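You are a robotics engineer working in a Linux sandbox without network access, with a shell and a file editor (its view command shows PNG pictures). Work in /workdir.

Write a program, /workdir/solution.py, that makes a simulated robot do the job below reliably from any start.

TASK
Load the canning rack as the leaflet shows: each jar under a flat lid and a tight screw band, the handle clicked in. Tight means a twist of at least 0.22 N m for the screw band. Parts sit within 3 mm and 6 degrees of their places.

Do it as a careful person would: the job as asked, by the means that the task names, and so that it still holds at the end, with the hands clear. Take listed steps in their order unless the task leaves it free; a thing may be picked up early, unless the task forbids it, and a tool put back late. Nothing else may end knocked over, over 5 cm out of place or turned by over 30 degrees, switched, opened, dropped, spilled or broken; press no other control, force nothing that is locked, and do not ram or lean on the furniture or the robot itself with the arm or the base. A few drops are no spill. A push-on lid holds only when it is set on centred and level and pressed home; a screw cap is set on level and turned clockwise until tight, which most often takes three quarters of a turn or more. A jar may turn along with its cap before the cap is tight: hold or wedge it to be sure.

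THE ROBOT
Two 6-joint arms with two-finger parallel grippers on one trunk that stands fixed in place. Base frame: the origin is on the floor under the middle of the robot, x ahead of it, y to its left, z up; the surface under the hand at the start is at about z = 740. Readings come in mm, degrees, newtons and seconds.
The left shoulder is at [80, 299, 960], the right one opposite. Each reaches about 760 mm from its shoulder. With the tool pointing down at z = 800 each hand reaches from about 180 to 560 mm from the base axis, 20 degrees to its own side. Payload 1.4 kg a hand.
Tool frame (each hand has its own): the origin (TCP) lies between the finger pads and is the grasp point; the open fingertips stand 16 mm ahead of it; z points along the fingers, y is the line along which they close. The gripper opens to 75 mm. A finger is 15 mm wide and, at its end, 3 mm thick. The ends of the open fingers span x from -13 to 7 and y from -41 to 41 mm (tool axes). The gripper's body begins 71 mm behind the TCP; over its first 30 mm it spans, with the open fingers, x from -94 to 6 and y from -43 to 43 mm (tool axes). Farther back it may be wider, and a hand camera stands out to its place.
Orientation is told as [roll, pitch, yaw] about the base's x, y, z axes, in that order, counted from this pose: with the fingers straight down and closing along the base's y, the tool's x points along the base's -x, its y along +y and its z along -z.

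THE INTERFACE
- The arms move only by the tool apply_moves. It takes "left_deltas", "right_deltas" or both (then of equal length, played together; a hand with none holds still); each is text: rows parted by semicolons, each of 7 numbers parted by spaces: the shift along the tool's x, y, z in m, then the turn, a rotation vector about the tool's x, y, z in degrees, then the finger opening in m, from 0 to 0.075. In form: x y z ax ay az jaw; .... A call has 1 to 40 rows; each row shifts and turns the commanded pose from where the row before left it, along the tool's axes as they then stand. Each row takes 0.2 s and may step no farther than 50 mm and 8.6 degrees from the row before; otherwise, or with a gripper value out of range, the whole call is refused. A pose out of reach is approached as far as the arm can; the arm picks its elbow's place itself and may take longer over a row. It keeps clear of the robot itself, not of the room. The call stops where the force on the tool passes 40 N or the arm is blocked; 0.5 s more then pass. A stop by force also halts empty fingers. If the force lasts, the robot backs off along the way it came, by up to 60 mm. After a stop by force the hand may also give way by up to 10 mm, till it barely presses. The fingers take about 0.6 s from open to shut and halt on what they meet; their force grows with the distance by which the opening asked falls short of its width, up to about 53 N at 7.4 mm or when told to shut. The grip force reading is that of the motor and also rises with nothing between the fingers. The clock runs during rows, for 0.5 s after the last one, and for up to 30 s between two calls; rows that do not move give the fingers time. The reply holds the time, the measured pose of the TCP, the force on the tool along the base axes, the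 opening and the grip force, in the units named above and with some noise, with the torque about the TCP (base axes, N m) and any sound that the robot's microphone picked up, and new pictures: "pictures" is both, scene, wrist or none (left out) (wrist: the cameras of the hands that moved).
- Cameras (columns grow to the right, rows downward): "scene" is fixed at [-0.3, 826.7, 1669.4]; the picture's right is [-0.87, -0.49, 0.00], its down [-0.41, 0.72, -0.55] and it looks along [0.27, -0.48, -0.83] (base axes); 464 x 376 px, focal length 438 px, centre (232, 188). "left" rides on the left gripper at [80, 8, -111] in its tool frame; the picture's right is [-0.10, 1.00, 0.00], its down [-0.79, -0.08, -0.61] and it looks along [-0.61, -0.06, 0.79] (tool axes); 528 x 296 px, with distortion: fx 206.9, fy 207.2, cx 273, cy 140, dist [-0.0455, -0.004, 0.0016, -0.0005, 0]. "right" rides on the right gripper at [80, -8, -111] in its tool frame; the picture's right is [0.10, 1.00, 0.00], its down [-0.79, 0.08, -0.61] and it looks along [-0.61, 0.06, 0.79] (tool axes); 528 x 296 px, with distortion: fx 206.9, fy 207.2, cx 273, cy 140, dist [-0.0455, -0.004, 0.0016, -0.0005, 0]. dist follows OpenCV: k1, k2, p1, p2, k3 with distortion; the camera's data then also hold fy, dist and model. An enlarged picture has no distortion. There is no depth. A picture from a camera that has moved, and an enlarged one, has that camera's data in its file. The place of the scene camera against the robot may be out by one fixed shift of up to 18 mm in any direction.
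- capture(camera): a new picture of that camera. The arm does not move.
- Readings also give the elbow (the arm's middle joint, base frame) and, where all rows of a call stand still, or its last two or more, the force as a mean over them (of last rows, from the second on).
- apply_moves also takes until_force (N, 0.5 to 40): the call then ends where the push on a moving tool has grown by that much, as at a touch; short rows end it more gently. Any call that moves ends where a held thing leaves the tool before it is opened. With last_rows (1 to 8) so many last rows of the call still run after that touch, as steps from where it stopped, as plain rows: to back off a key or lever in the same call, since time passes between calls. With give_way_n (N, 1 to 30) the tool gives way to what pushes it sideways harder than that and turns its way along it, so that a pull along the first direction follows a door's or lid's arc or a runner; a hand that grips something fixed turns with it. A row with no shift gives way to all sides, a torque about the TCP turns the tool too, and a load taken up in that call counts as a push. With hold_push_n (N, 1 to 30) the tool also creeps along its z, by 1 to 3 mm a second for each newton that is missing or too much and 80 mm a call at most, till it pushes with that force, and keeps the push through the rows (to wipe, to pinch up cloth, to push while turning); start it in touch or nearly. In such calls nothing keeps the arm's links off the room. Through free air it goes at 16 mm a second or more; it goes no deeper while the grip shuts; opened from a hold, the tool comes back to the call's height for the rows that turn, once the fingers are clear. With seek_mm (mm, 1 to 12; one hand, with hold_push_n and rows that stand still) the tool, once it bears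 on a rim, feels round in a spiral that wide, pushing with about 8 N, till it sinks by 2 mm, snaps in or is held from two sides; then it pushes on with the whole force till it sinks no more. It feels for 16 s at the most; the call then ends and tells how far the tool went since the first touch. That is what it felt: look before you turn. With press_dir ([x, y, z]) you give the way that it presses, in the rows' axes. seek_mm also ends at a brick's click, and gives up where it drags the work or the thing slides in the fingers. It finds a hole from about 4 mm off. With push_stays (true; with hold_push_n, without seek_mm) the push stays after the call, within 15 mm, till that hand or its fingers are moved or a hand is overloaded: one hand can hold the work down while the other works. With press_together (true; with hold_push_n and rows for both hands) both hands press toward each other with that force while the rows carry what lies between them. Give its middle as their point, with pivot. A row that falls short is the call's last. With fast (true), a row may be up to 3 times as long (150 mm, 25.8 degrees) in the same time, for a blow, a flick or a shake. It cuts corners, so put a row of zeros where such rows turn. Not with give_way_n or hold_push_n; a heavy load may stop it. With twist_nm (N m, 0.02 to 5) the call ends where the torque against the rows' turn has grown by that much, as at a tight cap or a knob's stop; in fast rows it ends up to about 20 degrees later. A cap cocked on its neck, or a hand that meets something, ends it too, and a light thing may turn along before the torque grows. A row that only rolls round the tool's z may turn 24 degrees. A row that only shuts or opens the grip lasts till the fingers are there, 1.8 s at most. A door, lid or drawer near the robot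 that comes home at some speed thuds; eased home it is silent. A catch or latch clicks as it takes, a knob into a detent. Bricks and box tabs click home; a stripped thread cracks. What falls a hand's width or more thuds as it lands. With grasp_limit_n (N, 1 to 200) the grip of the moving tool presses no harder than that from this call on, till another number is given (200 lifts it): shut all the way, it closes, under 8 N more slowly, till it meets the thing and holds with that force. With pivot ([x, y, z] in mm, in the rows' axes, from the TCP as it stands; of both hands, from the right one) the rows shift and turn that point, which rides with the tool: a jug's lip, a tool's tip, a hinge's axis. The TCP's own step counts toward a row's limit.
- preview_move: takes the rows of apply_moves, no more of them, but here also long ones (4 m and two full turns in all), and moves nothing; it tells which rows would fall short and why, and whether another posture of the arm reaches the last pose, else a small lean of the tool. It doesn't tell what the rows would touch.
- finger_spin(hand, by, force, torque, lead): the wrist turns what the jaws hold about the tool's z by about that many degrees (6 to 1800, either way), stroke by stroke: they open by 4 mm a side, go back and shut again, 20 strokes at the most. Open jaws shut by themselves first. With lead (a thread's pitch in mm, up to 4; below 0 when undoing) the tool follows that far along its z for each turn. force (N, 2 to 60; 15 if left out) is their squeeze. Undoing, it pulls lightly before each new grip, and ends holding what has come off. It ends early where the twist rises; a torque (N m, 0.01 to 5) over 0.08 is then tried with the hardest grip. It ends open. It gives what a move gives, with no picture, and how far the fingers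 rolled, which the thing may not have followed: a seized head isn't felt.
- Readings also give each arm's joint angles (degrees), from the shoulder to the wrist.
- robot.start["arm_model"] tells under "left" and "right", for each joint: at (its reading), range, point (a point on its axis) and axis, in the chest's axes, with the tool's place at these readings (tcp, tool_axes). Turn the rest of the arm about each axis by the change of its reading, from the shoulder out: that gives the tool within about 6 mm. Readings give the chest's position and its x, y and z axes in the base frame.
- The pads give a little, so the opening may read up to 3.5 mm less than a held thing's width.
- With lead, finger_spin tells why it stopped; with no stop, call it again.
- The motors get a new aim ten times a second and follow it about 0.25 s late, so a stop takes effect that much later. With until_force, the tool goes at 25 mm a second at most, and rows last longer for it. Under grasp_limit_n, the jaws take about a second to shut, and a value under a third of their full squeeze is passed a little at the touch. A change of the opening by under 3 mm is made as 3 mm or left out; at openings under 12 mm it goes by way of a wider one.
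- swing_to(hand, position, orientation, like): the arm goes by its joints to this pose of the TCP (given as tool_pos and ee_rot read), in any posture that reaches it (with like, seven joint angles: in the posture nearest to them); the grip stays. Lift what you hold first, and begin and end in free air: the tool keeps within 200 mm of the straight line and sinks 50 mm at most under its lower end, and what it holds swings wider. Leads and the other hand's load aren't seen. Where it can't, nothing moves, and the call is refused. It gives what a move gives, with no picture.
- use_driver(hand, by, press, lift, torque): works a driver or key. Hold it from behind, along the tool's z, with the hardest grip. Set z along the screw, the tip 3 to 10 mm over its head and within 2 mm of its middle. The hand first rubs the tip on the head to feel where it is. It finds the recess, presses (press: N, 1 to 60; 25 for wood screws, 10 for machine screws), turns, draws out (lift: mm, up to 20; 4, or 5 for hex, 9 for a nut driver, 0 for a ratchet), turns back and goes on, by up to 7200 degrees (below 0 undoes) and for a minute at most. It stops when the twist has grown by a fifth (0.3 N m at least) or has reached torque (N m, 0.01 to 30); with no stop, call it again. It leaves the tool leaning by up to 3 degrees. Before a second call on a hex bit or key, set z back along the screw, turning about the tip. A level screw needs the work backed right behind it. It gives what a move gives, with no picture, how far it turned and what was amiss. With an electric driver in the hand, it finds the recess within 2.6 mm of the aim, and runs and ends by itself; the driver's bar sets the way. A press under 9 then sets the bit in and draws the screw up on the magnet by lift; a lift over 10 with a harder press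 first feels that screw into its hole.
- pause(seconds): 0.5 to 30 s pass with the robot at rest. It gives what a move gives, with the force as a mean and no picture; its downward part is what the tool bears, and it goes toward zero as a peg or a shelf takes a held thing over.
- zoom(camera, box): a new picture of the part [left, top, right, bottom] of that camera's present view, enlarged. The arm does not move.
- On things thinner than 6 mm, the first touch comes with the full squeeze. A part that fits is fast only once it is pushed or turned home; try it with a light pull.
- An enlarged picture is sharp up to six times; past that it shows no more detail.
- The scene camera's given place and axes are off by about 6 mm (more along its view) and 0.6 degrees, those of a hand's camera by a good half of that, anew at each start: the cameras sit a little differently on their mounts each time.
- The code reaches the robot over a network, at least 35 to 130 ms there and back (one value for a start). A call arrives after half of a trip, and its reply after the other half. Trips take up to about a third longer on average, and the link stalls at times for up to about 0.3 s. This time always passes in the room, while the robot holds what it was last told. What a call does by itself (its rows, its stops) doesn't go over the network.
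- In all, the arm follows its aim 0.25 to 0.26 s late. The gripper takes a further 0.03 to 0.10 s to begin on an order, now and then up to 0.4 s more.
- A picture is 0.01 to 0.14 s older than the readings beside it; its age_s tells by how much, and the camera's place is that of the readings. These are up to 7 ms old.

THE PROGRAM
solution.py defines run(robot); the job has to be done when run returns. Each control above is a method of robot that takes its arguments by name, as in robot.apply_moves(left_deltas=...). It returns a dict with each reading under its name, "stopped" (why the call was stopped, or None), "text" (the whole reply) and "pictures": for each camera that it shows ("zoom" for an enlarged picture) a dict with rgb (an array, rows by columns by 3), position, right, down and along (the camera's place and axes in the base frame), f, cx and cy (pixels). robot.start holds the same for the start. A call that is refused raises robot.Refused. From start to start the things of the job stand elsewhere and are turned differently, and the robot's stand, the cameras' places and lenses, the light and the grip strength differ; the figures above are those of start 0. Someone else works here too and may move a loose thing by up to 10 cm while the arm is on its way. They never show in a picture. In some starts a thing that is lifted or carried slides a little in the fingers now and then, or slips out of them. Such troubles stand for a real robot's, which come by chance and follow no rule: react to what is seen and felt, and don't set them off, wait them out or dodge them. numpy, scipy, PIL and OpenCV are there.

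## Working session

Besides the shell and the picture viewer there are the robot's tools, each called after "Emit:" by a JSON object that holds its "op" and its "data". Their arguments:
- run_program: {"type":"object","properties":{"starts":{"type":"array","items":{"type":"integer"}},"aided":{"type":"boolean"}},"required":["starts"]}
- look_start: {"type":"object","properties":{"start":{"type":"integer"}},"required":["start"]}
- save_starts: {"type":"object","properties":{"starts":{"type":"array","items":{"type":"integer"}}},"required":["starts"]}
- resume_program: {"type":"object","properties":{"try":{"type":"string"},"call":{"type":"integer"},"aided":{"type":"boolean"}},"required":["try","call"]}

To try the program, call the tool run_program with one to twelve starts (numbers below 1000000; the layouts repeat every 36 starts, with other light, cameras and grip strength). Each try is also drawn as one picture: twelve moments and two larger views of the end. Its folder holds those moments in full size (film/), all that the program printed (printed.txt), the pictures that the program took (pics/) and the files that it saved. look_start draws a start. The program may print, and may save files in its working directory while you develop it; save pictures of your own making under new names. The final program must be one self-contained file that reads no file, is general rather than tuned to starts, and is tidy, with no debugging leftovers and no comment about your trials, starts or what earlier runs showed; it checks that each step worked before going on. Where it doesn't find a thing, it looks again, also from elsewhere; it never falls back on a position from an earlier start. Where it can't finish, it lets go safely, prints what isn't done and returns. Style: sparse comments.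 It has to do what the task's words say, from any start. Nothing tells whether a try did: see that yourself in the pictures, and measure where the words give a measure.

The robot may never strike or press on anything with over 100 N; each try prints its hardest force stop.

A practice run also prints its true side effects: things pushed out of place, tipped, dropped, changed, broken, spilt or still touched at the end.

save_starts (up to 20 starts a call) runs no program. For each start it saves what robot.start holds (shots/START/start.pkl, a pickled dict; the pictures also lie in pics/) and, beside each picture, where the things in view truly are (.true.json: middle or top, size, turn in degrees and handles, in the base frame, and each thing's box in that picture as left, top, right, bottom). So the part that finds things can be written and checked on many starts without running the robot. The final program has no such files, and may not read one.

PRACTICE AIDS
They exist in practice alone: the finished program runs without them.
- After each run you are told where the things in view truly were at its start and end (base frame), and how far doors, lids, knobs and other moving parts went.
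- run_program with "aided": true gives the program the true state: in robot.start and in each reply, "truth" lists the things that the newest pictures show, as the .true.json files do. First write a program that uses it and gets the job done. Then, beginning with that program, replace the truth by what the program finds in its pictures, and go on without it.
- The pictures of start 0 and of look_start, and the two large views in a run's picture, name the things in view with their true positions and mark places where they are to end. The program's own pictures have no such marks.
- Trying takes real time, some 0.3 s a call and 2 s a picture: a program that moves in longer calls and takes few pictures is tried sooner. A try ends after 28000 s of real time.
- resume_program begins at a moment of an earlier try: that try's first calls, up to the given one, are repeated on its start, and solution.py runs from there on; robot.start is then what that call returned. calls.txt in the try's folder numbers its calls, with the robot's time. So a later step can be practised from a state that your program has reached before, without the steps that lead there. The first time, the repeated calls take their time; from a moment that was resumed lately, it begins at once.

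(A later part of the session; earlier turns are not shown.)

```bash
cd /workdir/dev; cat m_work.py
```

```text
# ---------------------------------------------------------------- taking and putting down

@dataclass
class Hold:
    """A thing in the hand: the middle of its top and its axis in the tool's axes, and where and how it was taken."""
    kind: str
    top: np.ndarray
    axis: np.ndarray
    origin: np.ndarray
    taken: np.ndarray
    failures: int = 0

    @property
    def tilt(self):
        """The hand's tilt that holds it upright."""
        return float(np.degrees(np.arctan2(-self.axis[0], -self.axis[2])))

    @property
    def foot(self):
        return self.top - HEIGHT[self.kind] * self.axis


class Handling(Table):
    """Finds loose things, takes them and moves them about on the boards."""

    def __init__(self, robot):
        super().__init__(robot)
        self.hold = None

    def locate(self, arm, kind, guess, within=16, depth=6.0, axis=UP):
        """Top and axis of a thing that should be near the guess."""
        reach = RADIUS[kind] + within + 4
        view = arm.look(guess + circle(reach, 4), guess + circle(reach, -40 if kind == "handle" else -10))
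        if kind == "handle":
            merit, centre = measure_knob(view, guess, within, depth)
            self.log("locate", kind, centre, merit)  #D
            return (view.onto(centre, (centre[2] + KNOB_TOP) / 2), UP) if merit > 0.45 else None
        return identify(view, kind, guess, within, depth, axis)

    def holding(self, arm, kind):
        low, high = GRIP_WIDTH[kind]
        return low < arm.width < high

    def release(self, arm, opening=75.0):
        arm.load, arm.held, self.hold = 0.0, arm.held[:0], None
        arm.grip(opening)

    def close_on(self, arm, thing, kind, top, axis):
        """Shuts the fingers on a thing whose top and axis are given, and lifts it."""
        arm.grip(0.0)
        self.log("width", arm.width)  #D
        if not self.holding(arm, kind):
            raise Failed(f"the fingers missed the {kind}")
        self.things.remove(thing)
        if kind == "lid" and abs(top[2] - LEVEL[kind]) < 8:
            self.things.append(Thing("post", top - 3 * UP))
        if abs(top[2] - LEVEL.get(kind, 0) - 2) < 6 and thing.lean < 3:
            self.spots.append(top)
        p, axes = arm.pose()
        origin, top, axis = top, (top - p) @ axes * [1, 0, 1], axis @ axes * [1, 0, 1]
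        self.hold = Hold(kind, top, axis / np.linalg.norm(axis), origin, axes)
        arm.load = {"jar": 2.5, "handle": 0.7}.get(kind, 0.0)
        arm.held = top + solid(kind) @ levelling(self.hold.axis)
        arm.rise(45 if kind == "handle" else 32, 10.0)

    def grasp(self, arm, thing, tilts):
        if thing.lean < 5:
            return self.stance(arm, thing.kind, thing.place, tilts)
        return self.stance(arm, thing.kind, thing.place, [t for t in tilts if t + thing.lean < 47], across=thing.axis * [1, 1, 0])

    def pick(self, arm, thing, tilts):
        """Looks at a thing from close by and takes it, if it is there."""
        kind = thing.kind
        above, within = GRIP_DEPTH[kind] + 30, 22 if kind == "handle" else 16
        arm.jaw = 75.0
        for _ in range(3):
            plan = self.grasp(arm, thing, tilts)
            if plan is None:
                return
            axes, top = tool(*plan[1:]), grip_point(kind, plan[2])
            self.travel(arm, thing.place + above * UP - axes @ top, axes)
            found = self.locate(arm, kind, thing.place, within, axis=thing.axis)
            if found is None:
                self.aim_at(arm, thing.place, 0, 0, 190, thing.place[2] + 60)
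                found = self.locate(arm, kind, thing.place, within + 8)
                if found is None:
                    return self.look_about(arm, thing)
                self.travel(arm, found[0] + above * UP - axes @ top, axes, 0)
            same = flat(found[0] - thing.place) < 10 and (thing.lean > 5 or lean_of(found[1]) < 5)
            thing.place, thing.axis, thing.merit = *found, max(thing.merit, 0.9)
            if same:
                break
        self.log("pick", arm.hand, kind, thing.place, plan)  #D
        place = thing.place + GRIP_DEPTH[kind] * (UP - thing.axis)
        arm.jaw = OPENING[kind]
        for _ in range(3):
            arm.settle(place + (GRIP_DEPTH[kind] + 7) * UP, top, axes, 2.5, 6.0, 20.0)
            arm.settle(place, top, axes, 1.5, 4.0 if GRIP_DEPTH[kind] > 20 else 2.5)
            error = arm.point(top) - place
            self.log("at", error, arm.q[2])  #D
            if flat(error) < 5 and -7 < error[2] < max(3.5, GRIP_DEPTH[kind] / 4):
                return self.close_on(arm, thing, kind, thing.place, thing.axis)
        raise Failed(f"the fingers do not get round the {kind}")

    def look_about(self, arm, missing):
        """Searches from higher up where a thing has gone; what shows at its old place is trusted less."""
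        self.things.remove(missing)
        self.misses.append(missing)
        self.aim_at(arm, missing.place, 0, 0, 260, 960)
        self.scan(arm.look(), (missing.kind,))

    def check_hold(self, arm, view):
        """Measures anew how the thing sits in the fingers; tells whether it showed."""
        hold, (p, axes) = self.hold, arm.pose()
        if not self.holding(arm, hold.kind):
            raise Failed(f"the {hold.kind} has slipped out")
        centre, own, share = measure(view, hold.kind, p + axes @ hold.top, 10, 4.0, levelling(axes @ hold.axis).T)
        if hold.kind == "jar":
            fits = [fit_round(view, "jar", centre, 4.0, 3.0, rot(lean * axes[:, 1]) @ own) for lean in (0, -4, 4, -8, 8)]
            centre, own, share = max(fits, key=lambda fit: fit[2])
        self.log("hold", hold.top, (centre - p) @ axes, share, rotvec(own))  #D
        seen = share > (0.8 if hold.kind == "jar" else 0.55) and abs((centre - p) @ axes[:, 1]) < 3
        if seen:
            hold.top, hold.axis = (centre - p) @ axes, own[:, 2] @ axes
        return seen

    def put_down(self, arm, places):
        """Stands the held thing with its top at the first of these places that suits, or else where it was taken."""
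        hold = self.hold
        plans = ((place, self.stance(arm, hold.kind, place, [hold.tilt], top=hold.top)) for place in places)
        place, axes = next(((place, tool(*plan[1:])) for place, plan in plans if plan), (hold.origin, hold.taken))
        self.travel(arm, place + 35 * UP - axes @ hold.top, axes, 1)
        arm.settle(place + 8 * UP, hold.top, axes, 1.0 if hold.kind == "lid" else 4.0, 5.0)
        arm.move(place - {"lid": 1, "band": 3}.get(hold.kind, 6) * UP - axes @ hold.top, axes, 4.0, 1)
        self.log("put down", hold.kind, place, arm.point(hold.top) - place)  #D
        self.things = [t for t in self.things if t.kind != "post" or flat(t.place - place) > 10]
        self.things.append(Thing(hold.kind, at_height(arm.point(hold.top), place[2]), 2.0))
        arm.move(arm.pose()[0], wait=0)
        self.release(arm, OPENING[hold.kind])
        arm.rise(GRIP_DEPTH[hold.kind] + 25)

    def resting_places(self):
        """Where the top of the held thing could stand, those nearest to the left arm first."""
        kind, origin = self.hold.kind, self.hold.origin
        if kind == "handle":
            return [origin]
        if kind == "lid":
            return sorted((t.place + 3 * UP for t in self.loose("post")), key=self.left.distance)
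        return [spot + HEIGHT[kind] * UP for spot in self.free_spots(origin)]

    def find(self, kind):
        """The loose things of a kind; the table is searched if none is known."""
        views = {"jar": JAR_VIEWS, "handle": JAR_VIEWS, "lid": LID_VIEWS, "band": LID_VIEWS[:4] + FAR_VIEWS}[kind]
        kinds = ("jar", "lying") if kind == "jar" else (kind,)

        def any_of(least):
            return lambda: any(t.merit > least for k in kinds for t in self.loose(k))

        self.search(views, kinds, any_of(0.45))
        self.search(views, kinds, any_of(0), True)
        self.search(LID_VIEWS[:4] + JAR_VIEWS[:4], kinds, any_of(0))
        if not any_of(0)():
            raise Failed(f"no {kind} is to be seen")
        return [t for k in kinds for t in self.loose(k)]

    def suits(self, kind, target):
        """Whether what is held can be taken to the target as it is."""
        hold = self.hold
        fit = hold.kind == kind and self.working is self.left and (hold.failures < 2 or kind == "handle")
        return fit and self.placing(kind, target, hold.tilt, hold.top) is not None

    def fetch(self, kind, target):
        """Takes a thing of a kind in a way that suits the target; brings it nearer first if need be."""
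        left = self.left
        leans = {t: plan[1] for t in TILTS for plan in [self.placing(kind, target, t, margin=5.0)] if plan}
        tilts = [t for t in leans if leans[t] != HOOK_LEANS[1]] or list(leans)
        for _ in range(9):
            if self.hold and self.suits(kind, target):
                return
            if self.hold:
                places = self.resting_places()
                self.put_down(self.working, itertools.chain((p for p in places if self.stance(left, kind, p, tilts)), places))
            things = self.find(kind)
            sure = [t for t in things if t.merit > 0.45] or things
            upright = sorted((t for t in sure if t.kind == kind), key=lambda t: 20 * t.lean - left.distance(t.place))
            direct = next((t for t in upright if self.grasp(left, t, tilts)), None)
            options = [] if direct else [(plan[0], t, arm) for t in upright for arm in (left, self.right)
                                         for plan in [self.grasp(arm, t, TILTS)] if plan]
            if direct:
                self.pick(left, direct, tilts)
            elif options:
                _, thing, arm = min(options, key=lambda option: option[0])
                self.pick(arm, thing, TILTS)
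            elif upright:
                self.draw_nearer(upright[-1])
            else:
                self.stand_up(max(sure, key=lambda t: t.merit))
        raise Failed(f"no {kind} could be brought within reach")

    def draw_nearer(self, thing):
        """Drags a band that no hand can grip toward the nearer arm, with the shut fingertips inside it."""
        arm = min(self.left, self.right, key=lambda a: a.distance(thing.place))
        heading, tips = arm.heading(thing.place), np.array([0, 0, 15.5])
        self.aim_at(arm, thing.place, 0, 20, 230, 860)
        found = self.locate(arm, thing.kind, thing.place, 20)
        self.things.remove(thing)
        if found is None:
            return
        start = found[0] - polar(8, heading) - 6 * UP
        poses = (tool(heading, tilt) @ rz(roll) for tilt in range(40, 66, 3) for roll in (0, 70, -70))
        axes = next((a for a in poses if arm.reaches(start - a @ tips, a) and arm.reaches(start + 30 * UP - a @ tips, a, 0)
                     and self.gap(arm, [(start - a @ tips, a)], self.obstacles(), 0.0) > 3), None)
        if thing.kind != "band" or axes is None:
            raise Failed(f"a {thing.kind} is out of reach")
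        self.log("draw nearer", arm.hand, found[0])  #D
        arm.jaw = 0.0
        self.travel(arm, start + 30 * UP - axes @ tips, axes)
        arm.settle(start + 12 * UP, tips, axes, 2.0, 4.0)
        arm.settle(start, tips, axes, 3.0, 2.0)
        arm.move(start - polar(55, heading) - axes @ tips, axes, 8.0, 1, -2 * UP)
        arm.move(arm.pose()[0] + polar(6, heading) + 40 * UP, axes, 10.0, 0)
        arm.jaw = 75.0
        self.things.append(Thing("band", found[0] - polar(45, heading)))

    def lying_grips(self, arm, middle, mouth, lenient=True):
        """Ways to take a jar on its side, the easiest first: cost, the tool's pose, and whether it can then be stood up."""
        obstacles, grips = self.obstacles(middle), []
        skews = [(0, 0)] + [(s, r) for s in (0, 12, -12, 22, -22) for r in (0, 10, -10) if s or r] * lenient
        for (skew, roll), back, tilt, along in itertools.product(skews, (0, 1), range(-40, 51, 5), (6, -12)[:1 + lenient]):
            axes = rot(polar(roll, mouth)) @ tool(mouth + 180 * back + skew, tilt)
            p = middle + polar(along, mouth) - axes @ [-3, 0, 2]
            if arm.reaches(p, axes) and arm.reaches(p + 20 * UP, axes, 0):
                gap = self.gap(arm, [(p, axes), (p + 25 * UP, axes)], obstacles, 75.0, False)
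                stands = -45 <= (tilt - 90 if back else tilt + 90) <= 55 and not roll and along > 0
                if gap > 0:
                    cost = abs(skew) + abs(roll) - 0.5 * along + 0.2 * abs(tilt - 15) + 2 * max(0, 8 - gap) - 40 * stands
                    grips.append((cost, p, axes, stands))
        return sorted(grips, key=lambda grip: grip[0])

    def stand_up(self, thing):
        """Stands a lying jar on the board, or first lays it where the hand can do that."""
        arm = self.left
        arm.jaw = 75.0
        for _ in range(2):
            self.aim_at(arm, thing.place, 0, 0, 200, 880)
            view = arm.look(thing.place + circle(75, 30), thing.place + circle(75, -28))
            merit, middle, mouth = measure_lying(view, thing.place, 21)
            self.log("lying", merit, middle, mouth)  #D
            if merit < 0.4:
                return self.look_about(arm, thing)
            moved, thing.place = flat(middle - thing.place), middle
            if moved < 15:
                break
        grips = self.lying_grips(arm, middle, mouth)
        if not grips:
            raise Failed("the lying jar is out of reach")
        _, p, axes, stands = grips[0]
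        self.log("lying grip", grips[0][0], rotvec(axes @ DOWN), stands)  #D
        self.travel(arm, p + 65 * UP, axes, 1)
        arm.settle(p + 38 * UP, np.zeros(3), axes, 2.0, 6.0, 20.0)
        arm.settle(p, np.zeros(3), axes, 2.0, 3.0)
        self.close_on(arm, thing, "jar", middle + polar(37, mouth), polar(1, mouth))
        if stands:
            self.put_down(arm, self.resting_places())
        else:
            self.lay_down(arm)

    def lay_down(self, arm):
        """Lays the held jar where, and turned so that, it can be taken for standing up."""
        hold, axes = self.hold, arm.pose()[1]
        options, centre, across = [], hold.top - 37 * hold.axis, bearing(axes[:, 1])
        level = rz(90 - across) @ levelling(np.cross(axes[:, 1], polar(1, across + 90))) @ axes
        for spot, turn in itertools.product(self.free_spots(hold.origin, 55)[:8], range(-90, 91, 15)):
            axes = rz(arm.heading(spot) + turn) @ level
            p, mouth = spot + 28 * UP - axes @ centre, bearing(axes @ hold.axis)
            if arm.reaches(p, axes) and self.gap(arm, [(p, axes)], self.obstacles(), 75.0, False) > 3:
                count = sum(g[3] for d in (-12, 0, 12) for g in self.lying_grips(arm, spot + 28 * UP, mouth + d, False))
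                options.append((count, p, axes))
        count, p, axes = max(options, key=lambda option: option[0], default=[0] * 3)
        if not count:
            raise Failed("no room to turn the lying jar")
< truncated lines 282-481 >
...point(foot) - lid) @ rz(way), arm.q[2])  #D
        arm.follow([pose(way, along, 4, lean) for along in (-1.5, -3.5, -5.5)], 1, -polar(0.8, way, 2.5))
        drawn = (arm.point(foot) - lid) @ rz(way) - [*shift, 0]
        self.log("  drawn", drawn)  #D
        if drawn[2] > 2:
            return
        path = [pose(way, drawn[0] - 0.5, depth, lean) for depth, lean in ((5, 8), (6.5, 5), (8, 2), (9, 0))]
        arm.follow(path, 1, -polar(0.6, way, 3.0))
        self.log("  level", (arm.point(foot) - lid) @ rz(way))  #D
        if arm.point(foot)[2] > lid[2] - 4.5:
            arm.wiggle(1.0, 4.0)
            self.log("  wiggled", (arm.point(foot) - lid) @ rz(way))  #D

    def band_is_on(self, lid):
        """Whether the held band has got down to the thread; in doubt it is lifted, to see if the jar comes along."""
        arm, hold = self.left, self.hold
        seen = self.check_hold(arm, arm.look(arm.point(hold.top) + circle(36)))
        p, axes = arm.pose()
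        depth = lid[2] - arm.point(hold.foot)[2]
        self.log("  depth", depth, lean_of(axes @ hold.axis), self.peek(lid))  #D
        if seen and depth > 4.3 and lean_of(axes @ hold.axis) < 5:
            return True
        arm.move(p + 22 * UP, axes, 6.0, 3)
        view = arm.look(lid + circle(36), lid + circle(36, 30)).without(arm.point(hold.top) + solid("band"))
        tone = ring_tones(view, lid, np.eye(3), 15, 18, 21)
        self.log("  lifted", tone, self.peek(lid))  #D
        if tone[2] > 0.3 and tone[1] < 0.7 * tone[2]:
            return False
        arm.move(p, axes, 6.0, 1, -3 * UP)
        return True

    def check_band(self, k, guess):
        found = self.locate(self.left, "band", guess, 10, 5.0)
        if found is None:
            self.left.rise(35)
            self.review(k)
            raise Failed("the band does not show on its jar")
        return found[0]

    def band_pose(self, place, yaw, tilt, roll, top):
        """The tool's pose when it holds a band whose jar leans in its ring, standing on the edge of its foot."""
        lean, a = rot(polar(roll, yaw)), np.radians(abs(roll))
        along = place[2] - self.plate - (29.5 - 28 * np.sin(a)) / np.cos(a)
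        axes = lean @ tool(yaw, tilt)
        return at_height(place, self.plate + 29.5) + along * lean[:, 2] - axes @ top, axes

    def stroke_range(self, place, tilt, roll=0.0):
        """The yaws between which the hand can turn a band, with the jar leaning sideways by roll."""
        arm, obstacles, ends = self.left, self.obstacles(place), []
        for way in (1, -1):
            turn = -5
            while turn < 95:
                pose = self.band_pose(place, arm.heading(place) + way * (turn + 5), tilt, roll, grip_point("band", tilt))
                if not arm.reaches(*pose) or self.gap(arm, [pose], obstacles, 66, False) < 6:
                    break
                turn += 5
            ends.append(arm.heading(place) + way * turn)
        return ends

    def swivel(self, place, yaw, tilt, wait):
        """Turns the open hand about a band."""
        arm, top = self.left, grip_point("band", tilt)
        poses = arm.line((arm.point(top), arm.pose()[1]), (place, tool(yaw, tilt)), 12, 8.0)
        arm.follow([(p - axes @ top, axes) for p, axes in poses], wait)

    def surround(self, k, place, yaw, tilt):
        """Brings the open fingers round a band on its jar; gives where its top truly is."""
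        arm, top, axes = self.left, grip_point("band", tilt), tool(yaw, tilt)
        if np.linalg.norm(arm.point(top) - place) < 14:
            self.swivel(place, yaw, tilt, 3)
        else:
            arm.jaw = 75.0
            self.travel(arm, place + 35 * UP - axes @ top, axes)
        return self.check_band(k, place)

    def take_band(self, place, yaw, tilt):
        """Grips a band on its jar; gives where its top lies in the tool's axes."""
        arm, top = self.left, grip_point("band", tilt)
        if np.linalg.norm(arm.point(top) - place) > 7 or abs(rotvec(arm.pose()[1] @ tool(yaw, tilt).T)).max() > 5:
            self.swivel(place, yaw, tilt, 2)
        arm.trim(place, top, 1.3, 2.0, 3)
        self.log("regrip", arm.point(top) - place)  #D
        arm.grip(0.0)
        if not self.holding(arm, "band"):
            raise Failed("the fingers missed the band on its jar")
        p, axes = arm.pose()
        return (place - p) @ axes * [1, 0, 1]

    def screw(self, k, place=None):
        """Turns a band down its thread stroke by stroke, till it is seated and then tight."""
        arm, seat = self.left, self.ring(k, BAND_TOP)
        ranges = {tilt: self.stroke_range(seat, tilt) for tilt in TILTS}
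        tilt = max(ranges, key=lambda t: ranges[t][0] - ranges[t][1] - 1.5 * abs(t - 5))
        (start, end), place, last = ranges[tilt], seat + 3 * UP if place is None else place, 99
        self.log("strokes", tilt, start - end)  #D
        for _ in range(int(1500 / max(start - end, 90))):
            place = self.surround(k, place, start, tilt)
            height = place[2] - seat[2]
            self.log("band height", height)  #D
            if height < 0.8 or (height < 3 and last - height < (start - end) / 250):
                if self.tighten(k, place):
                    return
                place = self.surround(k, place, start, tilt)
            top, last = self.take_band(place, start, tilt), height
            place = place - np.clip(height, 0, (start - end) / 80) * UP
            yaws = np.linspace(start, end, int((start - end) / 7.5) + 2)[1:]
            arm.follow([self.band_pose(place, yaw, tilt, 0, top) for yaw in yaws], 1, -12 * UP)
            self.log("stroke", arm.point(top) - place, self.twist(top))  #D
            arm.move(arm.pose()[0], wait=0)
            self.release(arm, OPENING["band"])
        raise Failed("the band does not go down its thread")

    def twist(self, top):
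        """The torque that the hand feels about the band."""
        reply, axes = self.left.reply, self.left.pose()[1]
        return np.array(reply["left_torque"]) - np.cross(axes @ top, reply["left_force"]) / 1000

    def tighten(self, k, place):
        """Wedges the jar by leaning it in its ring, so that it can't turn along, and twists the band."""
        arm = self.left
        plans = [(min(a - b, 80) - 0.5 * abs(tilt - 5), tilt, way, (a + b) / 2, min(a - b, 80) / 2)
                 for tilt in TILTS for way in (1, -1) for a, b in [self.stroke_range(place, tilt, 16 * way)]]
        _, tilt, way, middle, half = max(plans)
        start, end = middle + half, middle - half
        self.log("wedge plan", tilt, way, start - end)  #D
        top = self.take_band(place, start, tilt)
        self.log("before", self.peek(place))  #D
        yaw, moment, twist = start - 10, 0.0, 0.0
        arm.follow([self.band_pose(place, start - 10 * t, tilt, 13 * way * t, top) for t in np.linspace(0.2, 1, 5)], 1, -12 * UP)
        while twist < TWIST and yaw > end + 12:
            axis = arm.pose()[1] @ (UP @ tool(0, tilt))
            roll, moment, yaw = way * np.clip(lean_of(axis) + 1, 14, 19), min(moment + 0.15, 0.75), yaw - 4
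            arm.follow([self.band_pose(place, y, tilt, roll, top) for y in (yaw + 2, yaw)], 1, -12 * UP, polar(way * moment, yaw))
            twist = self.twist(top) @ axis
            self.log("wedge", yaw - start, lean_of(axis), twist, self.peek(place))  #D
        arm.follow([self.band_pose(place, yaw - 12 * t * t, tilt, 13 * way * (1 - t), top) for t in np.linspace(0.1, 1, 7)], 1, -5 * UP)
        arm.move(place - tool(yaw - 14, tilt) @ top, tool(yaw - 14, tilt), wait=1)
        self.release(arm, OPENING["band"])
        if twist < TWIST:
            return False
        arm.jaw = 75.0
        arm.rise(40, 12.0, 3)
        found = self.locate(arm, "band", place, 12)
        self.log("tight", found and (found[0] - self.ring(k, BAND_TOP), lean_of(found[1])), self.peek(place))  #D
        if found and lean_of(found[1]) < 4 and found[0][2] < self.ring(k, BAND_TOP)[2] + 3:
            self.stage[k] = TIGHT
        return self.stage[k] == TIGHT

    def find_socket(self, yaw):
        """Looks past the held rod for the hole in the middle of the rack."""
        arm, hold = self.left, self.hold
        axes = tool(yaw, hold.tilt)
        for attempt, aside in enumerate((16, -24, 28, -12)):
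            self.travel(arm, self.socket() + rz(yaw) @ [min(25 - 3 * hold.tilt, 0), aside, 80] - axes @ hold.foot, axes)
            self.track(self.rack_view(arm, 125).without(*self.standing()))
            hole = measure_socket(arm.look(self.socket() + circle(24)), self.socket())
            self.log("socket", hole is not None and hole - self.socket())  #D
            if hole is not None:
                return hole
            if attempt == 1:
                self.find_rack()
        self.find_rack()
        return self.socket()

    def push_home(self, hole, tip, axes):
        """Pushes ever harder, as long as the rod stays in the socket, till it is heard to snap in."""
        arm = self.left
        for force in (8, 12, 16, 20, 25):
            p = arm.point(tip)
            arm.follow([(p - depth * UP - axes @ tip, axes) for depth in (2, 4)], 2, -force * UP)
            self.log("push", force, arm.point(tip) - hole, arm.snapped)  #D
            if arm.snapped or flat(arm.point(tip) - hole) > 9:
                break
        arm.move(arm.pose()[0], wait=1)

    def load_handle(self):
        arm = self.left
        self.fetch("handle", self.socket() + 170 * UP)
        hold, tip, level = self.hold, self.hold.foot, None
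        yaw = self.placing("handle", self.socket() + 170 * UP, hold.tilt, hold.top)[0]
        hole, axes = self.find_socket(yaw), tool(yaw, hold.tilt)
        self.travel(arm, hole + 28 * UP - axes @ tip, axes)
        view = arm.look(arm.point(tip) + circle(18, -8), arm.point(tip) + circle(18, 70))
        seen, share = measure_rod(view, arm.point(tip), axes @ hold.axis)
        self.log("rod", hold.tilt, (seen - arm.point(tip)) @ rz(yaw), share, view.free(view.project(seen - 8 * UP)))  #D
        if share > 0.6:
            shift = (seen - arm.point(tip)) @ rz(yaw) * [view.free(view.project(seen - 8 * UP)), 1, 0]
            tip = tip + (rz(yaw) @ shift) @ axes
        arm.snapped = False
        for shift in [np.zeros(3)] + sorted(lattice(2.2, 6.6, 2.2, 0), key=lambda s: np.hypot(s[0], 1.8 * s[1])):
            spot = hole + rz(yaw) @ shift + (level or 0) * UP
            off = arm.land(spot, tip, axes, 5.0 if level else 10.0, 0.5, 2.5) + spot - hole
            arm.wiggle(1.5, 7.0)
            depth = (arm.point(tip) - hole)[2]
            self.log("land", shift, off @ rz(yaw), depth)  #D
            if depth < min(level or 0, off[2]) - 4 or depth < -9:
                self.push_home(hole, tip, axes)
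                if arm.snapped:
                    return self.leave_handle()
                arm.rise(40, 8.0)
            else:
                level = level or off[2]
            if not self.holding(arm, "handle"):
                break
        raise Failed("the handle does not go into its socket")

    def leave_handle(self):
        self.handle_in = True
        self.things.append(Thing("handle", at_height(self.rack, KNOB_TOP)))
        self.release(self.left)
        self.left.rise(60)

    def review(self, k):
        """Looks what a ring holds, and takes that as its stage; where nothing can be made out, the stage stays."""
        arm, seen, known = self.left, [], min(self.stage[k], BAND)
        self.find_rack()
        for yaw in (0, 45, -45):
            top = self.ring(k, JAR_TOP)
            self.aim_at(arm, top, yaw, 0, 200, JAR_TOP + (110 if self.hold else 50))
            view = arm.look(top + circle(48, 8), self.ring(k, PLATE) + circle(30))
            for stage, kind, z in ((BAND, "band", BAND_TOP + 3), (LID, "lid", LID_TOP), (JAR, "jar", JAR_TOP)):
                found = identify(view, kind, self.ring(k, z), 10, 4.0)
                if found and coloured_like(view, kind, found[0], levelling(found[1]).T):
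                    seen.append(stage)
            spots = dark_spots(view, top, 30)
            if len(spots) and (flat(spots[:, None] - rack_holes(self.rack)[12 + 3 * k:][:3]).min(0) < 3.5).all():
                seen.append(EMPTY)
            if seen and max(seen) >= known:
                break
        self.log("review", k, self.stage[k], seen)  #D
        if seen and max(seen) != known:
            self.stage[k] = ASKEW if max(seen) == LID else max(seen)

    def step(self):
        """Does the next thing that the leaflet asks for; far rings come before near ones."""
        if not self.prepared:
            return self.prepare()
        k = min(range(6), key=lambda k: (PHASE[self.stage[k]], -self.stage[k], -self.left.distance(self.ring(k, 0))))
        self.save(); self.log("==", k, self.stage)  #D
        if self.stage[k] == TIGHT:
            return self.load_handle()
        (self.load_jar, self.load_lid, self.seat_lid, self.load_band, self.screw)[self.stage[k]](k)

    def work(self):
        """Goes on step by step; gives the reason if it gets no further."""
        best, troubles = 0, 0
        while not self.handle_in:
            try:
                self.step()
                reason = "the steps do not hold"
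            except (Failed, self.left.robot.Refused) as trouble:
                reason = str(trouble)
                self.log("TROUBLE", reason)  #D
                if self.hold and self.hold.kind == "handle" and self.left.snapped:
                    self.attempt(self.leave_handle)
                else:
                    self.attempt(self.recover)
            progress = sum(self.stage) + self.prepared
            best, troubles = max(best, progress), 0 if progress > best else troubles + 1
            if troubles > 7:
                return reason

    def attempt(self, action):
        try:
            action()
        except (Failed, self.left.robot.Refused) as trouble:
            self.log("TROUBLE in", action.__name__, trouble)  #D
            return False
        return True

    def withdraw(self):
        """Puts down what is still held and takes the hand clear."""
        arm = self.working
        if self.hold:
            self.attempt(lambda: self.put_down(arm, self.resting_places()))
        if arm.jaw < 75:
            self.attempt(lambda: self.release(arm))
        self.attempt(lambda: self.park(arm))

    def missing(self):
        counts = [(sum(s < stage for s in self.stage), what) for stage, what in
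                  ((JAR, "jars to load"), (LID, "lids to set on"), (TIGHT, "bands to screw tight"))]
        return [f"{n} {what}" for n, what in counts if n] + ["the handle to click in"] * (not self.handle_in)


def run(robot):
    job = Job(robot)
    job = begin(robot)  #D
    reason = job.work()
    job.withdraw()
    job.log("end", job.stage, job.handle_in)  #D
    if not job.handle_in:
        print(f"Not done, as {reason}. Still left: {', '.join(job.missing())}.")
```

```bash
cd /workdir/dev; sed -n 280,484p m_work.py
```

```text
        if not count:
            raise Failed("no room to turn the lying jar")
        self.log("lay down", count, p)  #D
        self.travel(arm, p + 35 * UP, axes, 1)
        arm.move(p + 8 * UP, axes)
        arm.move(p - 5 * UP, axes, 4.0, 1)
        arm.move(arm.pose()[0], wait=1)
        self.things.append(Thing("lying", at_height(arm.point(centre), BOARD + 28), 2.0))
        self.release(arm)
        arm.rise(60)

    def survey_jars(self):
        self.forget("jar", "lying", "handle")
        self.search(JAR_VIEWS[:4], ("jar", "handle"), lambda: False)
        self.search(JAR_VIEWS[4:], ("jar", "handle"), lambda: self.loose("handle"))

    def recover(self):
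        """Gets the hand into free air, and looks for what it may have lost."""
        arm, hold = self.working, self.hold
        if hold:
            arm.grip(0.0)
        if hold and self.holding(arm, hold.kind):
            hold.failures += 1
            return arm.rise(50)
        last_seen = arm.pose()[0]
        self.release(arm)
        arm.rise(60)
        if hold and hold.kind in ("jar", "handle"):
            self.survey_jars()
        elif hold:
            self.levels["lid"] = [LEVEL["lid"]] + [BOARD + 2] * (hold.kind == "lid" or len(self.levels["lid"]) > 1)
            for place in (hold.origin, last_seen):
                self.aim_at(arm, at_height(place, BOARD), 0, 0, 240, 930)
                self.scan(arm.look(), (hold.kind,))


# ---------------------------------------------------------------- the job

class Job(Handling):
    def __init__(self, robot):
        super().__init__(robot)
        self.prepared = self.handle_in = False

    def prepare(self):
        self.left.resync()
        self.right.resync()
        self.calibrate_left()
        self.calibrate_right()
        self.survey_jars()
        self.prepared = True

    def approach(self, target, ahead, above):
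        """Carries the held thing to where the camera sees the target past it."""
        hold = self.hold
        plan = self.placing(hold.kind, target, hold.tilt, hold.top)
        if plan is None:
            raise Failed(f"the {hold.kind} can't reach its place as it is held")
        axes = tool(plan[0], hold.tilt)
        offset = -axes @ [ahead, 0, above]
        self.travel(self.left, target + at_height(offset, max(offset[2], 0.9 * above)) - axes @ hold.top, axes)
        return axes

    def load_jar(self, k):
        arm = self.left
        self.fetch("jar", self.ring(k, JAR_TOP))
        hold = self.hold
        for shift in ([0, 0], [0, 0], [3.5, 0], [-3.5, 0], [0, 3], [0, -3], [7, 0], [-7, 0]):
            axes = self.approach(self.ring(k, JAR_TOP), 20, 95)
            self.check_hold(arm, arm.look(arm.point(hold.top) + circle(38)))
            if not self.track(self.rack_view(arm).without(arm.point(hold.top) + 1.05 * solid("jar"), *self.standing())):
                self.find_rack()
                axes = self.approach(self.ring(k, JAR_TOP), 0, 95)
            axes = levelling(axes @ hold.axis) @ axes
            foot, ring = hold.foot, self.ring(k, RING_TOP) + rz(bearing(axes[:, 1]) - 90) @ [*shift, 0]
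            if any(self.stage):
                arm.settle(ring + 52 * UP, foot, axes, 5.0, 9.0, 20.0)
            arm.settle(ring + 7 * UP, foot, axes, 0.8, 3.5, 15.0)
            self.log("over ring", arm.point(foot) - ring)  #D
            arm.move(ring - 14 * UP - axes @ foot, axes, 5.0, 2)
            self.log("in ring", arm.point(foot) - ring)  #D
            if arm.point(foot)[2] < ring[2] - 7:
                break
            arm.rise(30)
        else:
            raise Failed("the jar does not go into its ring")
        arm.move(self.ring(k, PLATE - 4) - axes @ foot, axes, 6.0, 2)
        self.log("down", arm.point(foot) - self.ring(k, PLATE))  #D
        self.stage[k] = JAR
        self.release(arm)
        arm.rise(60, wait=3)
        found = self.locate(arm, "jar", self.ring(k, JAR_TOP), 8, 3.0)
        if found is None or flat(found[0] - self.ring(k, 0)) > 8:
            self.review(k)

    def over_jar(self, k, below):
        """Carries a lid or band over a jar; gives the top and axis of what is below, and the hand's axes that hold it level."""
        arm, hold = self.left, self.hold
        for attempt in range(3):
            guess = self.ring(k, LID_TOP if below == "lid" else JAR_TOP)
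            axes = self.approach(self.ring(k, BAND_SET if below == "lid" else JAR_TOP), 28 + 8 * attempt, 46)
            view = arm.look(arm.point(hold.top) + circle(34), guess + circle(40), guess + circle(40, -10))
            if not (self.check_hold(arm, view) or attempt) or lean_of(axes @ hold.axis) > 6:
                continue
            found = identify(view.without(arm.point(hold.top) + 1.03 * solid(hold.kind)), below, guess, 12, 3.0)
            if found:
                return *found, levelling(axes @ hold.axis) @ axes
            self.find_rack()
        self.review(k)
        raise Failed(f"the {hold.kind} can't be lined up with its jar")

    def load_lid(self, k):
        """Lets a lid fall the last few millimetres, so that the fingers keep clear of the jar's neck."""
        arm = self.left
        self.fetch("lid", self.ring(k, JAR_TOP))
        hold = self.hold
        mouth, _, axes = self.over_jar(k, "jar")
        tips = max(hold.axis @ (hold.top - [x, 0, 15.5]) for x in (-6, 5))
        rest = mouth + (max(HEIGHT["lid"], tips) + 1.5) * UP
        arm.move(rest + 7 * UP - axes @ hold.top, axes, 15.0, 0)
        arm.settle(rest, hold.top, axes, 0.8, 2.0)
        self.log("lid at", tips, arm.point(hold.top) - rest, arm.q[2])  #D
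        if not self.holding(arm, "lid"):
            raise Failed("the lid has slipped out")
        self.stage[k] = ASKEW
        self.release(arm, OPENING["lid"])
        arm.jaw = 75.0
        arm.rise(35, 10.0, 3)
        self.seat_lid(k)

    def seat_lid(self, k):
        """Sees that a lid lies level on its jar; if not, pinches it and the neck together, which centres it."""
        arm = self.left
        for _ in range(4):
            guess = self.ring(k, LID_TOP)
            if np.linalg.norm(arm.point(grip_point("lid", 10)) - guess - 42 * UP) > 25:
                plan = self.stance(arm, "lid", guess, TILTS)
                self.travel(arm, guess + 42 * UP - tool(*plan[1:]) @ grip_point("lid", plan[2]), tool(*plan[1:]))
            found = self.locate(arm, "lid", guess, 14, 3.0)
            if found is None:
                self.review(k)
                raise Failed("the lid does not show on its jar")
            top, axis = found
            self.log("lid off", top - guess, lean_of(axis), self.true("flat", top), self.true("jelly", top))  #D
            if lean_of(axis) < 3.3 and flat(top - guess) < 7:
                self.stage[k] = LID
                return
            way = bearing(top - guess if lean_of(axis) < 3.3 else -axis)
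            place = at_height(top - polar(1.5, way), guess[2] - 2)
            plan = self.stance(arm, "lid", place, TILTS, across=polar(1, way + 90))
            if plan is None:
                break
            axes, held = tool(*plan[1:]), grip_point("lid", plan[2])
            self.travel(arm, place + 22 * UP - axes @ held, axes, 0)
            arm.jaw = OPENING["lid"]
            arm.settle(place, held, axes, 1.2, 2.0)
            self.log("pinch", wrap(plan[1] + 90 - way, 180), plan[2], arm.point(held) - place)  #D
            arm.grip(46.5)
            self.log("  width", arm.width)  #D
            arm.grip(OPENING["lid"])
            arm.jaw = 75.0
            arm.rise(42, 10.0, 3)
        raise Failed("the lid stays askew on its jar")

    def load_band(self, k):
        arm = self.left
        self.fetch("band", self.ring(k, BAND_SET))
        for shift in ([0, 0], [0, 0], [0, 2], [0, -2], [2.5, 0], [-3, 0]):
            lid, axis, axes = self.over_jar(k, "lid")
            self.log("target lid", lid - self.ring(k, LID_TOP), lean_of(axis), self.true("flat", lid))  #D
            if lean_of(axis) > 4.5 or flat(lid - self.ring(k, 0)) > 8:
                self.stage[k] = ASKEW
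                return self.put_down(arm, self.resting_places())
            self.hook_band(lid, axes, shift)
            if self.band_is_on(lid):
                break
        else:
            raise Failed("the band does not go over its lid")
        arm.move(arm.pose()[0], wait=0)
        self.stage[k], top = BAND, arm.point(self.hold.top)
        self.release(arm, OPENING["band"])
        self.screw(k, top)

    def hook_band(self, lid, axes, shift):
        """Hooks the band's low side over the lid, draws it back till it bears there, and lets it down level."""
        arm, foot, obstacles = self.left, self.hold.foot, self.obstacles(lid)

        def pose(way, along, depth, lean):
            leaning = rot(polar(lean, way + 90)) @ axes
            return lid + rz(way) @ [shift[0] + along, shift[1], -depth] - leaning @ foot, leaning

        def merit(lean):
            poses = [pose(ahead, 0, depth, lean) for depth in (-10, 5)]
            return min(self.gap(arm, poses, obstacles, arm.width, False), 2) - 9 * sum(not arm.reaches(*p, -2) for p in poses)

        ahead = bearing(axes[:, 1]) - 90
        lean = max(HOOK_LEANS, key=merit)
        way, lean = ahead + 180 * (lean < 0), abs(lean)
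        p, leaning = pose(way, 0.5, -10, lean)
        arm.move(p, leaning, 15.0, 2)
        arm.trim(p + leaning @ foot + 10 * (arm.arc(foot) - UP), foot, 0.9, 3.0, 4)
        arm.lower(foot, lid[2] - 3, 2.0)
        self.log("hook", way - ahead, self.hold.tilt, (arm.point(foot) - lid) @ rz(way), arm.q[2])  #D
        arm.follow([pose(way, along, 4, lean) for along in (-1.5, -3.5, -5.5)], 1, -polar(0.8, way, 2.5))
        drawn = (arm.point(foot) - lid) @ rz(way) - [*shift, 0]
        self.log("  drawn", drawn)  #D
```

```bash
cd /workdir/dev; cat m_job.py
```

```text
# ---------------------------------------------------------------- knowing the table

RADIUS = {"jar": 28.0, "lid": 24.5, "band": 27.5, "handle": 14.0, "lying": 46.0, "post": 12.0}
HEIGHT = {"jar": 74.0, "lid": 5.0, "band": 14.0, "handle": 160.0}
LEVEL = {"jar": BOARD + 74, "lid": BOARD + 22, "band": BOARD + 11}
GRIP_DEPTH = {"jar": 30.0, "lid": 6.5, "band": 9.5, "handle": 27.0}
GRIP_WIDTH = {"jar": (51, 58), "lid": (44.5, 50), "band": (50.5, 56.5), "handle": (22, 30)}
OPENING = {"jar": 75.0, "lid": 63.0, "band": 68.0, "handle": 75.0}
SOCKET_TOP, RING_TOP, JAR_TOP, LID_TOP, BAND_TOP, BAND_SET = PLATE + np.array([24, 31, 74, 76.2, 79.0, 84.5])
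# What a ring holds; a lid is ASKEW till it has been seen to lie level
EMPTY, JAR, ASKEW, LID, BAND, TIGHT = range(6)
PHASE = (0, 1, 1, 2, 2, 3)
HOOK_LEANS = (11.0, -11.0)
TWIST = 0.52
TILTS = (-10, -5, 0, 5, 10, 15, 20, 25, 30, 34, 38, 41, 44, 46)
# Hand, distance and bearing from the arm's base, height, tilt, turn of the hand
JAR_VIEWS = [("left", 290, 25, 990, 0, 0), ("left", 430, 20, 990, 12, 0), ("left", 420, 48, 990, 15, 0),
             ("left", 270, 58, 990, 0, 0), ("left", 380, 72, 990, 10, 0), ("left", 480, 35, 980, 25, 0),
             ("left", 220, 35, 990, -8, 0), ("left", 400, 5, 1000, 15, 30)]
LID_VIEWS = [("left", 330, -40, 960, 0, 0), ("left", 450, -42, 940, 12, 0), ("left", 400, -60, 950, 8, 0),
             ("left", 470, -26, 940, 18, 0), ("left", 250, -55, 960, -5, 0), ("left", 520, -45, 920, 22, 0)]
RIGHT_VIEWS = [("right", 330, 25, 960, 0, 0), ("right", 450, 15, 940, 15, 0), ("right", 450, 35, 940, 15, 0),
               ("right", 430, 52, 940, 20, 0), ("right", 400, 50, 960, 0, 70), ("right", 400, 50, 960, 10, -30)]
FAR_VIEWS = [("right", 530, 15, 900, 22, 0), ("right", 530, 33, 900, 22, 0), ("right", 400, 5, 930, 5, 0)]
PARKED = {"left": ("left", 260, 45, 1010, 0, 0), "right": ("right", 250, -30, 1010, 0, 0)}


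@dataclass(eq=False)
class Thing:
    kind: str
    place: np.ndarray
    merit: float = 1.0
    axis: np.ndarray = field(default_factory=lambda: UP)

    @property
    def lean(self):
        return lean_of(self.axis)


def grip_point(kind, tilt):
    """Where the middle of a thing's top lies in the tool's axes when it is held well."""
    down = np.array([np.sin(np.radians(tilt)), 0, np.cos(np.radians(tilt))])
    return np.array([np.clip(tilt / 20, -0.5, 1) * 3.5 - 0.5, 0, 15.5]) - GRIP_DEPTH[kind] * down


def solid(kind):
    if kind == "handle":
        return np.concatenate([circle(14), circle(14, -37)] + [circle(4, z, 90) for z in np.linspace(-60, -HEIGHT[kind], 6)])
    return np.r_[circle(RADIUS[kind]), circle(RADIUS[kind], -HEIGHT[kind])]


class Table:
    """What stands where, and how the arms get about without touching it."""

    def __init__(self, robot):
        self.left, self.right = Arm(robot, "left"), Arm(robot, "right")
        self.rack, self.plate = None, PLATE
        self.things, self.spots, self.misses = [], [], []
        self.levels = {kind: [z] for kind, z in LEVEL.items()}
        self.stage = [EMPTY] * 6
        self.working = self.right

    def ring(self, k, z):
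        return at_height(self.rack, z + self.plate - PLATE) + polar(RING_RADIUS, self.rack[2] + 60 * k)

    def socket(self):
        return at_height(self.rack, SOCKET_TOP + self.plate - PLATE)

    def loose(self, kind):
        return [t for t in self.things if t.kind == kind]

    def obstacles(self, skip=None):
        rows = [(*t.place[:2], RADIUS[t.kind], t.place[2] + 28 * (t.kind == "lying")) for t in self.things]
        rows += [(*self.ring(k, 0)[:2], 29, JAR_TOP + 5) for k in range(6) if self.stage[k] > EMPTY]
        rows = [r for r in rows if skip is None or flat(r[:2] - skip[:2]) > 15]
        return np.array(rows + [(0, 0, 0, 0) if self.rack is None else (*self.rack[:2], 125, RING_TOP)])

    def gap(self, arm, poses, obstacles, opening, carried=True):
        """The least distance between the hand, in any of these poses, and what stands about."""
        fingers, body = arm.shape(opening)
        local = np.r_[body, arm.held if carried else arm.held[:0], fingers]
        points = np.array([p + local @ axes.T for p, axes in poses])
        apart = np.maximum(flat(points[..., None, :2] - obstacles[:, :2]) - obstacles[:, 2], points[..., None, 2] - obstacles[:, 3])
        return min(apart.min(), points[:, :-len(fingers), 2].min() - BOARD)

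    def travel(self, arm, p, axes, wait=4):
        """Moves through free air, as low and direct as what stands about allows."""
        if self.working is not arm:
            self.park(self.working)
            self.working = arm
        start, end, obstacles = arm.pose(), (arm.drawn_in(p, axes), axes), self.obstacles()
        wanted = min(25, self.gap(arm, [start], obstacles, arm.jaw), self.gap(arm, [end], obstacles, arm.jaw)) - 1
        local = np.concatenate([*arm.shape(arm.jaw), arm.held])
        over_jars = JAR_TOP + 32 - min((local @ a.T)[:, 2].min() for _, a in (start, end))
        ways = [(0, 999), (35, 999), (70, 999), (35, 340), (110, 999), (110, 340), (170, 340)]
        paths = []
        for lift, lane in [(-999, 999)] * bool(flat(end[0] - start[0]) < 50) + ways:
            z = min(over_jars + lift, 1030)
            raised = [(arm.drawn_in(at_height(q, max(q[2], z)), a, lane), a) for q, a in (start, end)]
            corners = [start] + [c for c, e in zip(raised, (start, end)) if np.linalg.norm(c[0] - e[0]) > 8] + [end]
            path = [pose for a, b in zip(corners, corners[1:]) for pose in [a] * (a is not start) + arm.line(a, b, 40)]
            fine = [pose for a, b in zip(corners, corners[1:]) for pose in arm.line(a, b, 10)]
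            paths.append((self.gap(arm, fine, obstacles, arm.jaw) - 50 * (not all(arm.reaches(*q, 0) for q in path)), path))
            if paths[-1][0] >= wanted:
                break
        gap, path = max(paths, key=lambda option: option[0])
        self.log("travel", len(paths), gap, wanted)  #D
        arm.follow(path, wait)

    def go(self, viewpoint, wait=5):
        hand, distance, turn, z, tilt, yaw = viewpoint
        arm = getattr(self, hand)
        self.travel(arm, at_height(arm.base, z) + polar(distance, turn), tool(turn + yaw, tilt), wait)
        return arm

    def park(self, arm):
        self.working = arm
        self.go(PARKED[arm.hand], 0)

    def standing(self):
        """The jars on the board and in the rack, which hide what is behind them."""
        tops = [t.place for t in self.loose("jar")] + [self.ring(k, JAR_TOP + 3) for k in range(6) if self.stage[k] > EMPTY]
        return [top + solid("jar") for top in tops]

    def allowed(self, p):
        """On the table and within reach, but neither on the rack nor on the leaflet behind it."""
        dx, dy = p[:2] - self.rack[:2]
        near = min(self.left.distance(p), self.right.distance(p)) < 730
        return near and p[0] > 170 and np.hypot(dx, dy) > 130 and not (dx > 130 and -130 < dy < 170)

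    def note(self, kind, merit, place):
        merit -= 0.15 * sum(t.kind == kind and flat(t.place - place) < 20 for t in self.misses)
        same = [t for t in self.loose(kind) if flat(t.place - place) < 1.4 * RADIUS[kind] + 5]
        if merit > max([t.merit for t in same], default=0.1):
            self.things = [t for t in self.things if t not in same] + [Thing(kind, place, merit)]

    def scan(self, view, kinds):
        for kind in kinds:
            if kind == "handle":
                found = find_knob(view, self.allowed)
            elif kind == "lying":
                found = find_lying(view.without(*self.standing()), self.allowed)
            else:
                found = [fit for z in self.levels[kind] for fit in find_round(view, kind, z, self.allowed)]
            for fit in found:
                self.note(kind, *fit[:2])
        self.log("scan", [(t.kind, t.place, t.merit) for t in self.things if t.kind in kinds])  #D

    def search(self, viewpoints, kinds, enough, enlarged=False):
        for viewpoint in viewpoints:
            if enough():
                break
            arm = self.go(viewpoint)
            for box in ([70, 0, 290, 135], [240, 0, 460, 135], [170, 90, 380, 215]) if enlarged else (None,):
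                self.scan(arm.blinded(View(arm.picture(box), *arm.camera())), kinds)

    def forget(self, *kinds):
        self.things = [t for t in self.things if t.kind not in kinds]

    def aim_at(self, arm, target, yaw, tilt, distance, lowest):
        """Brings the camera to where the target shows in the free half of its picture."""
        for extra in range(0, 45, 3):
            axes = tool(arm.heading(target) + yaw, tilt + extra)
            p = target - axes @ (arm.mount + distance * np.array([-0.3, 0, 0.954]))
            p[2] = max(p[2], lowest)
            if arm.reaches(p, axes):
                break
        self.travel(arm, p, axes, 6)

    def rack_view(self, arm, radius=135):
        return arm.look(at_height(self.rack, PLATE) + circle(radius))

    def calibrate_left(self):
        arm, sightings, fingers = self.left, [], False
        arm.model = arm.PRIOR.copy()
        for distance, turn, tilt in ((300, -8, 0), (400, -8, 10), (300, 20, 0), (300, -35, 0), (230, -8, 0), (450, -8, 20)):
            self.go(("left", distance, turn, 1000, tilt, 0), 6)
            fingers = fingers or arm.find_fingers()
            view = arm.look()
            found = match_rack(view, arm.base + polar(distance + 90, turn), 260, np.arange(0, 60, 3))
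            if found and fingers:
                sightings.append(arm.sighting(view, *found))
                self.rack, _ = arm.calibrate(sightings, found[0], False)
                break
        else:
            raise Failed("the rack is not to be seen")
        plans = [(70, 0, 300), (35, 15, 260), (0, 25, 240), (-70, 0, 300), (0, 0, 230), (-40, 10, 280), (0, -8, 300), (50, 5, 320)]
        for count, (yaw, tilt, distance) in enumerate(plans):
            if count >= 5 and len(sightings) >= 6:
                break
            self.aim_at(arm, at_height(self.rack, PLATE), yaw, tilt, distance, 885 if abs(yaw) < 30 else 935)
            view = self.rack_view(arm, 160 if count == 0 else 135)
            found = match_rack(view, self.rack, 190, self.rack[2] + np.array([-6, -3, 0, 3, 6]))
            if found:
                sightings.append(arm.sighting(view, *found))
                self.rack, misfit = arm.calibrate(sightings, self.rack, False)
                self.log("cal", len(found[1]), self.rack, misfit)  #D
                if misfit > 2.5:
                    raise Failed("the rack has moved while the arm was measured by it")
        if len(sightings) < 4:
            raise Failed("the rack shows too seldom to measure the arm by it")

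    def calibrate_right(self):
        arm, sightings, views, fingers = self.right, [], [], False
        arm.model = arm.PRIOR.copy()
        for viewpoint in RIGHT_VIEWS:
            self.go(viewpoint, 6)
            fingers = fingers or arm.find_fingers()
            views.append((arm.look(), arm.state()))
            view = self.rack_view(arm, 145 if sightings else 175)
            found = match_rack(view, self.rack, 210, self.rack[2] + np.array([-6, -3, 0, 3, 6]))
            if found:
                sightings.append(arm.sighting(view, *found))
                _, misfit = arm.calibrate(sightings, self.rack, True)
                self.log("cal right", len(found[1]), misfit)  #D
        before = self.rack
        self.find_rack()
        if flat(self.rack - before) > 8:
            raise Failed("the rack has moved while the arm was measured by it")
        for view, state in views[:4]:
            self.scan(view.placed(*arm.camera(state)), ("lid", "band"))

    def track(self, view, within=14, turn=3.0, least=4):
        """Follows the rack by its holes; three of them do to tell that it has stayed."""
        rack, plate, count = track_rack(view, self.rack, within, turn)
        self.log("track", count, rack - self.rack, plate)  #D
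        if count >= least:
            self.rack, self.plate = rack, plate
        return count >= least or (count >= 3 and flat(rack - self.rack) < 4)

    def find_rack(self):
        """Looks for the rack again, where it was and round about."""
        arm = self.left
        for yaw, tilt, distance in ((0, -12, 290), (40, 0, 300), (-40, 0, 300), (0, 15, 330), (0, -12, 350)):
            self.aim_at(arm, at_height(self.rack, PLATE), yaw, tilt, distance, 900 if len(arm.held) == 0 else 950)
            if self.track(self.rack_view(arm, 150).without(*self.standing()), 20, 6.0, 5) or self.track(arm.look(), 120, 28.0, 7):
                return
        raise Failed("the rack is not to be seen")

    def stance(self, arm, kind, place, tilts, opening=None, across=None, top=None, margin=3.0, lean=0.0):
        """Cost, yaw and tilt of the best way for the hand to be round a thing at this place, also when it leans."""
        obstacles, best = self.obstacles(place), None
        for tilt, turn in itertools.product(tilts, (0, 15, -15, 30, -30, 45, -45, 60, -60, 75, -75, 90, -90)):
            yaw, held = arm.heading(place) + turn, grip_point(kind, tilt) if top is None else top
            cost = abs(tilt - 10) + 0.15 * abs(turn) + (0 if across is None else 150 * abs(polar(1, yaw + 90) @ across))
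            if best is not None and cost >= best[0]:
                continue
            poses = [(place - tool(yaw, t) @ held, tool(yaw, t)) for t in {tilt, tilt - lean}]
            raised = [(p + 20 * UP, axes) for p, axes in poses]
            if all(arm.reaches(*pose, margin) for pose in poses) and all(arm.reaches(*pose, margin - 3) for pose in raised):
                gap = self.gap(arm, poses + raised, obstacles, opening or OPENING[kind], False)
                # a nearly straight elbow makes the hand's height hard to set
                cost += 4 * max(0, 10 - gap) + 0.6 * max(0, 65 - min(arm.joints(*pose)[2] for pose in poses))
                if gap > 0 and (best is None or cost < best[0]):
                    best = cost, yaw, tilt
        return best

    def placing(self, kind, target, tilt, top=None, margin=3.0):
        """The yaw, and the lean for hooking a band, with which a thing held at this tilt can be set into the rack."""
        for lean in HOOK_LEANS if kind == "band" else (0.0,):
            plan = self.stance(self.left, kind, target, [tilt], 64, top=top, margin=margin, lean=lean)
            if plan:
                return plan[1], lean

    def free_spots(self, near, needed=42):
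        """Level places where things have stood, and between them, with the roomiest and nearest first."""
        known = [s for s in self.spots if flat(s - near) < 330]
        pairs = itertools.combinations_with_replacement(known, 2)
        places = [at_height((a + b) / 2, BOARD) for a, b in pairs if flat(a - b) < 220]
        obstacles = self.obstacles()
        room = [(flat(p[:2] - obstacles[:, :2]) - obstacles[:, 2]).min() for p in places]
        order = np.argsort([self.left.distance(p) - 6 * min(r, needed + 13) for p, r in zip(places, room)])
        return [places[i] for i in order if room[i] > needed]
```

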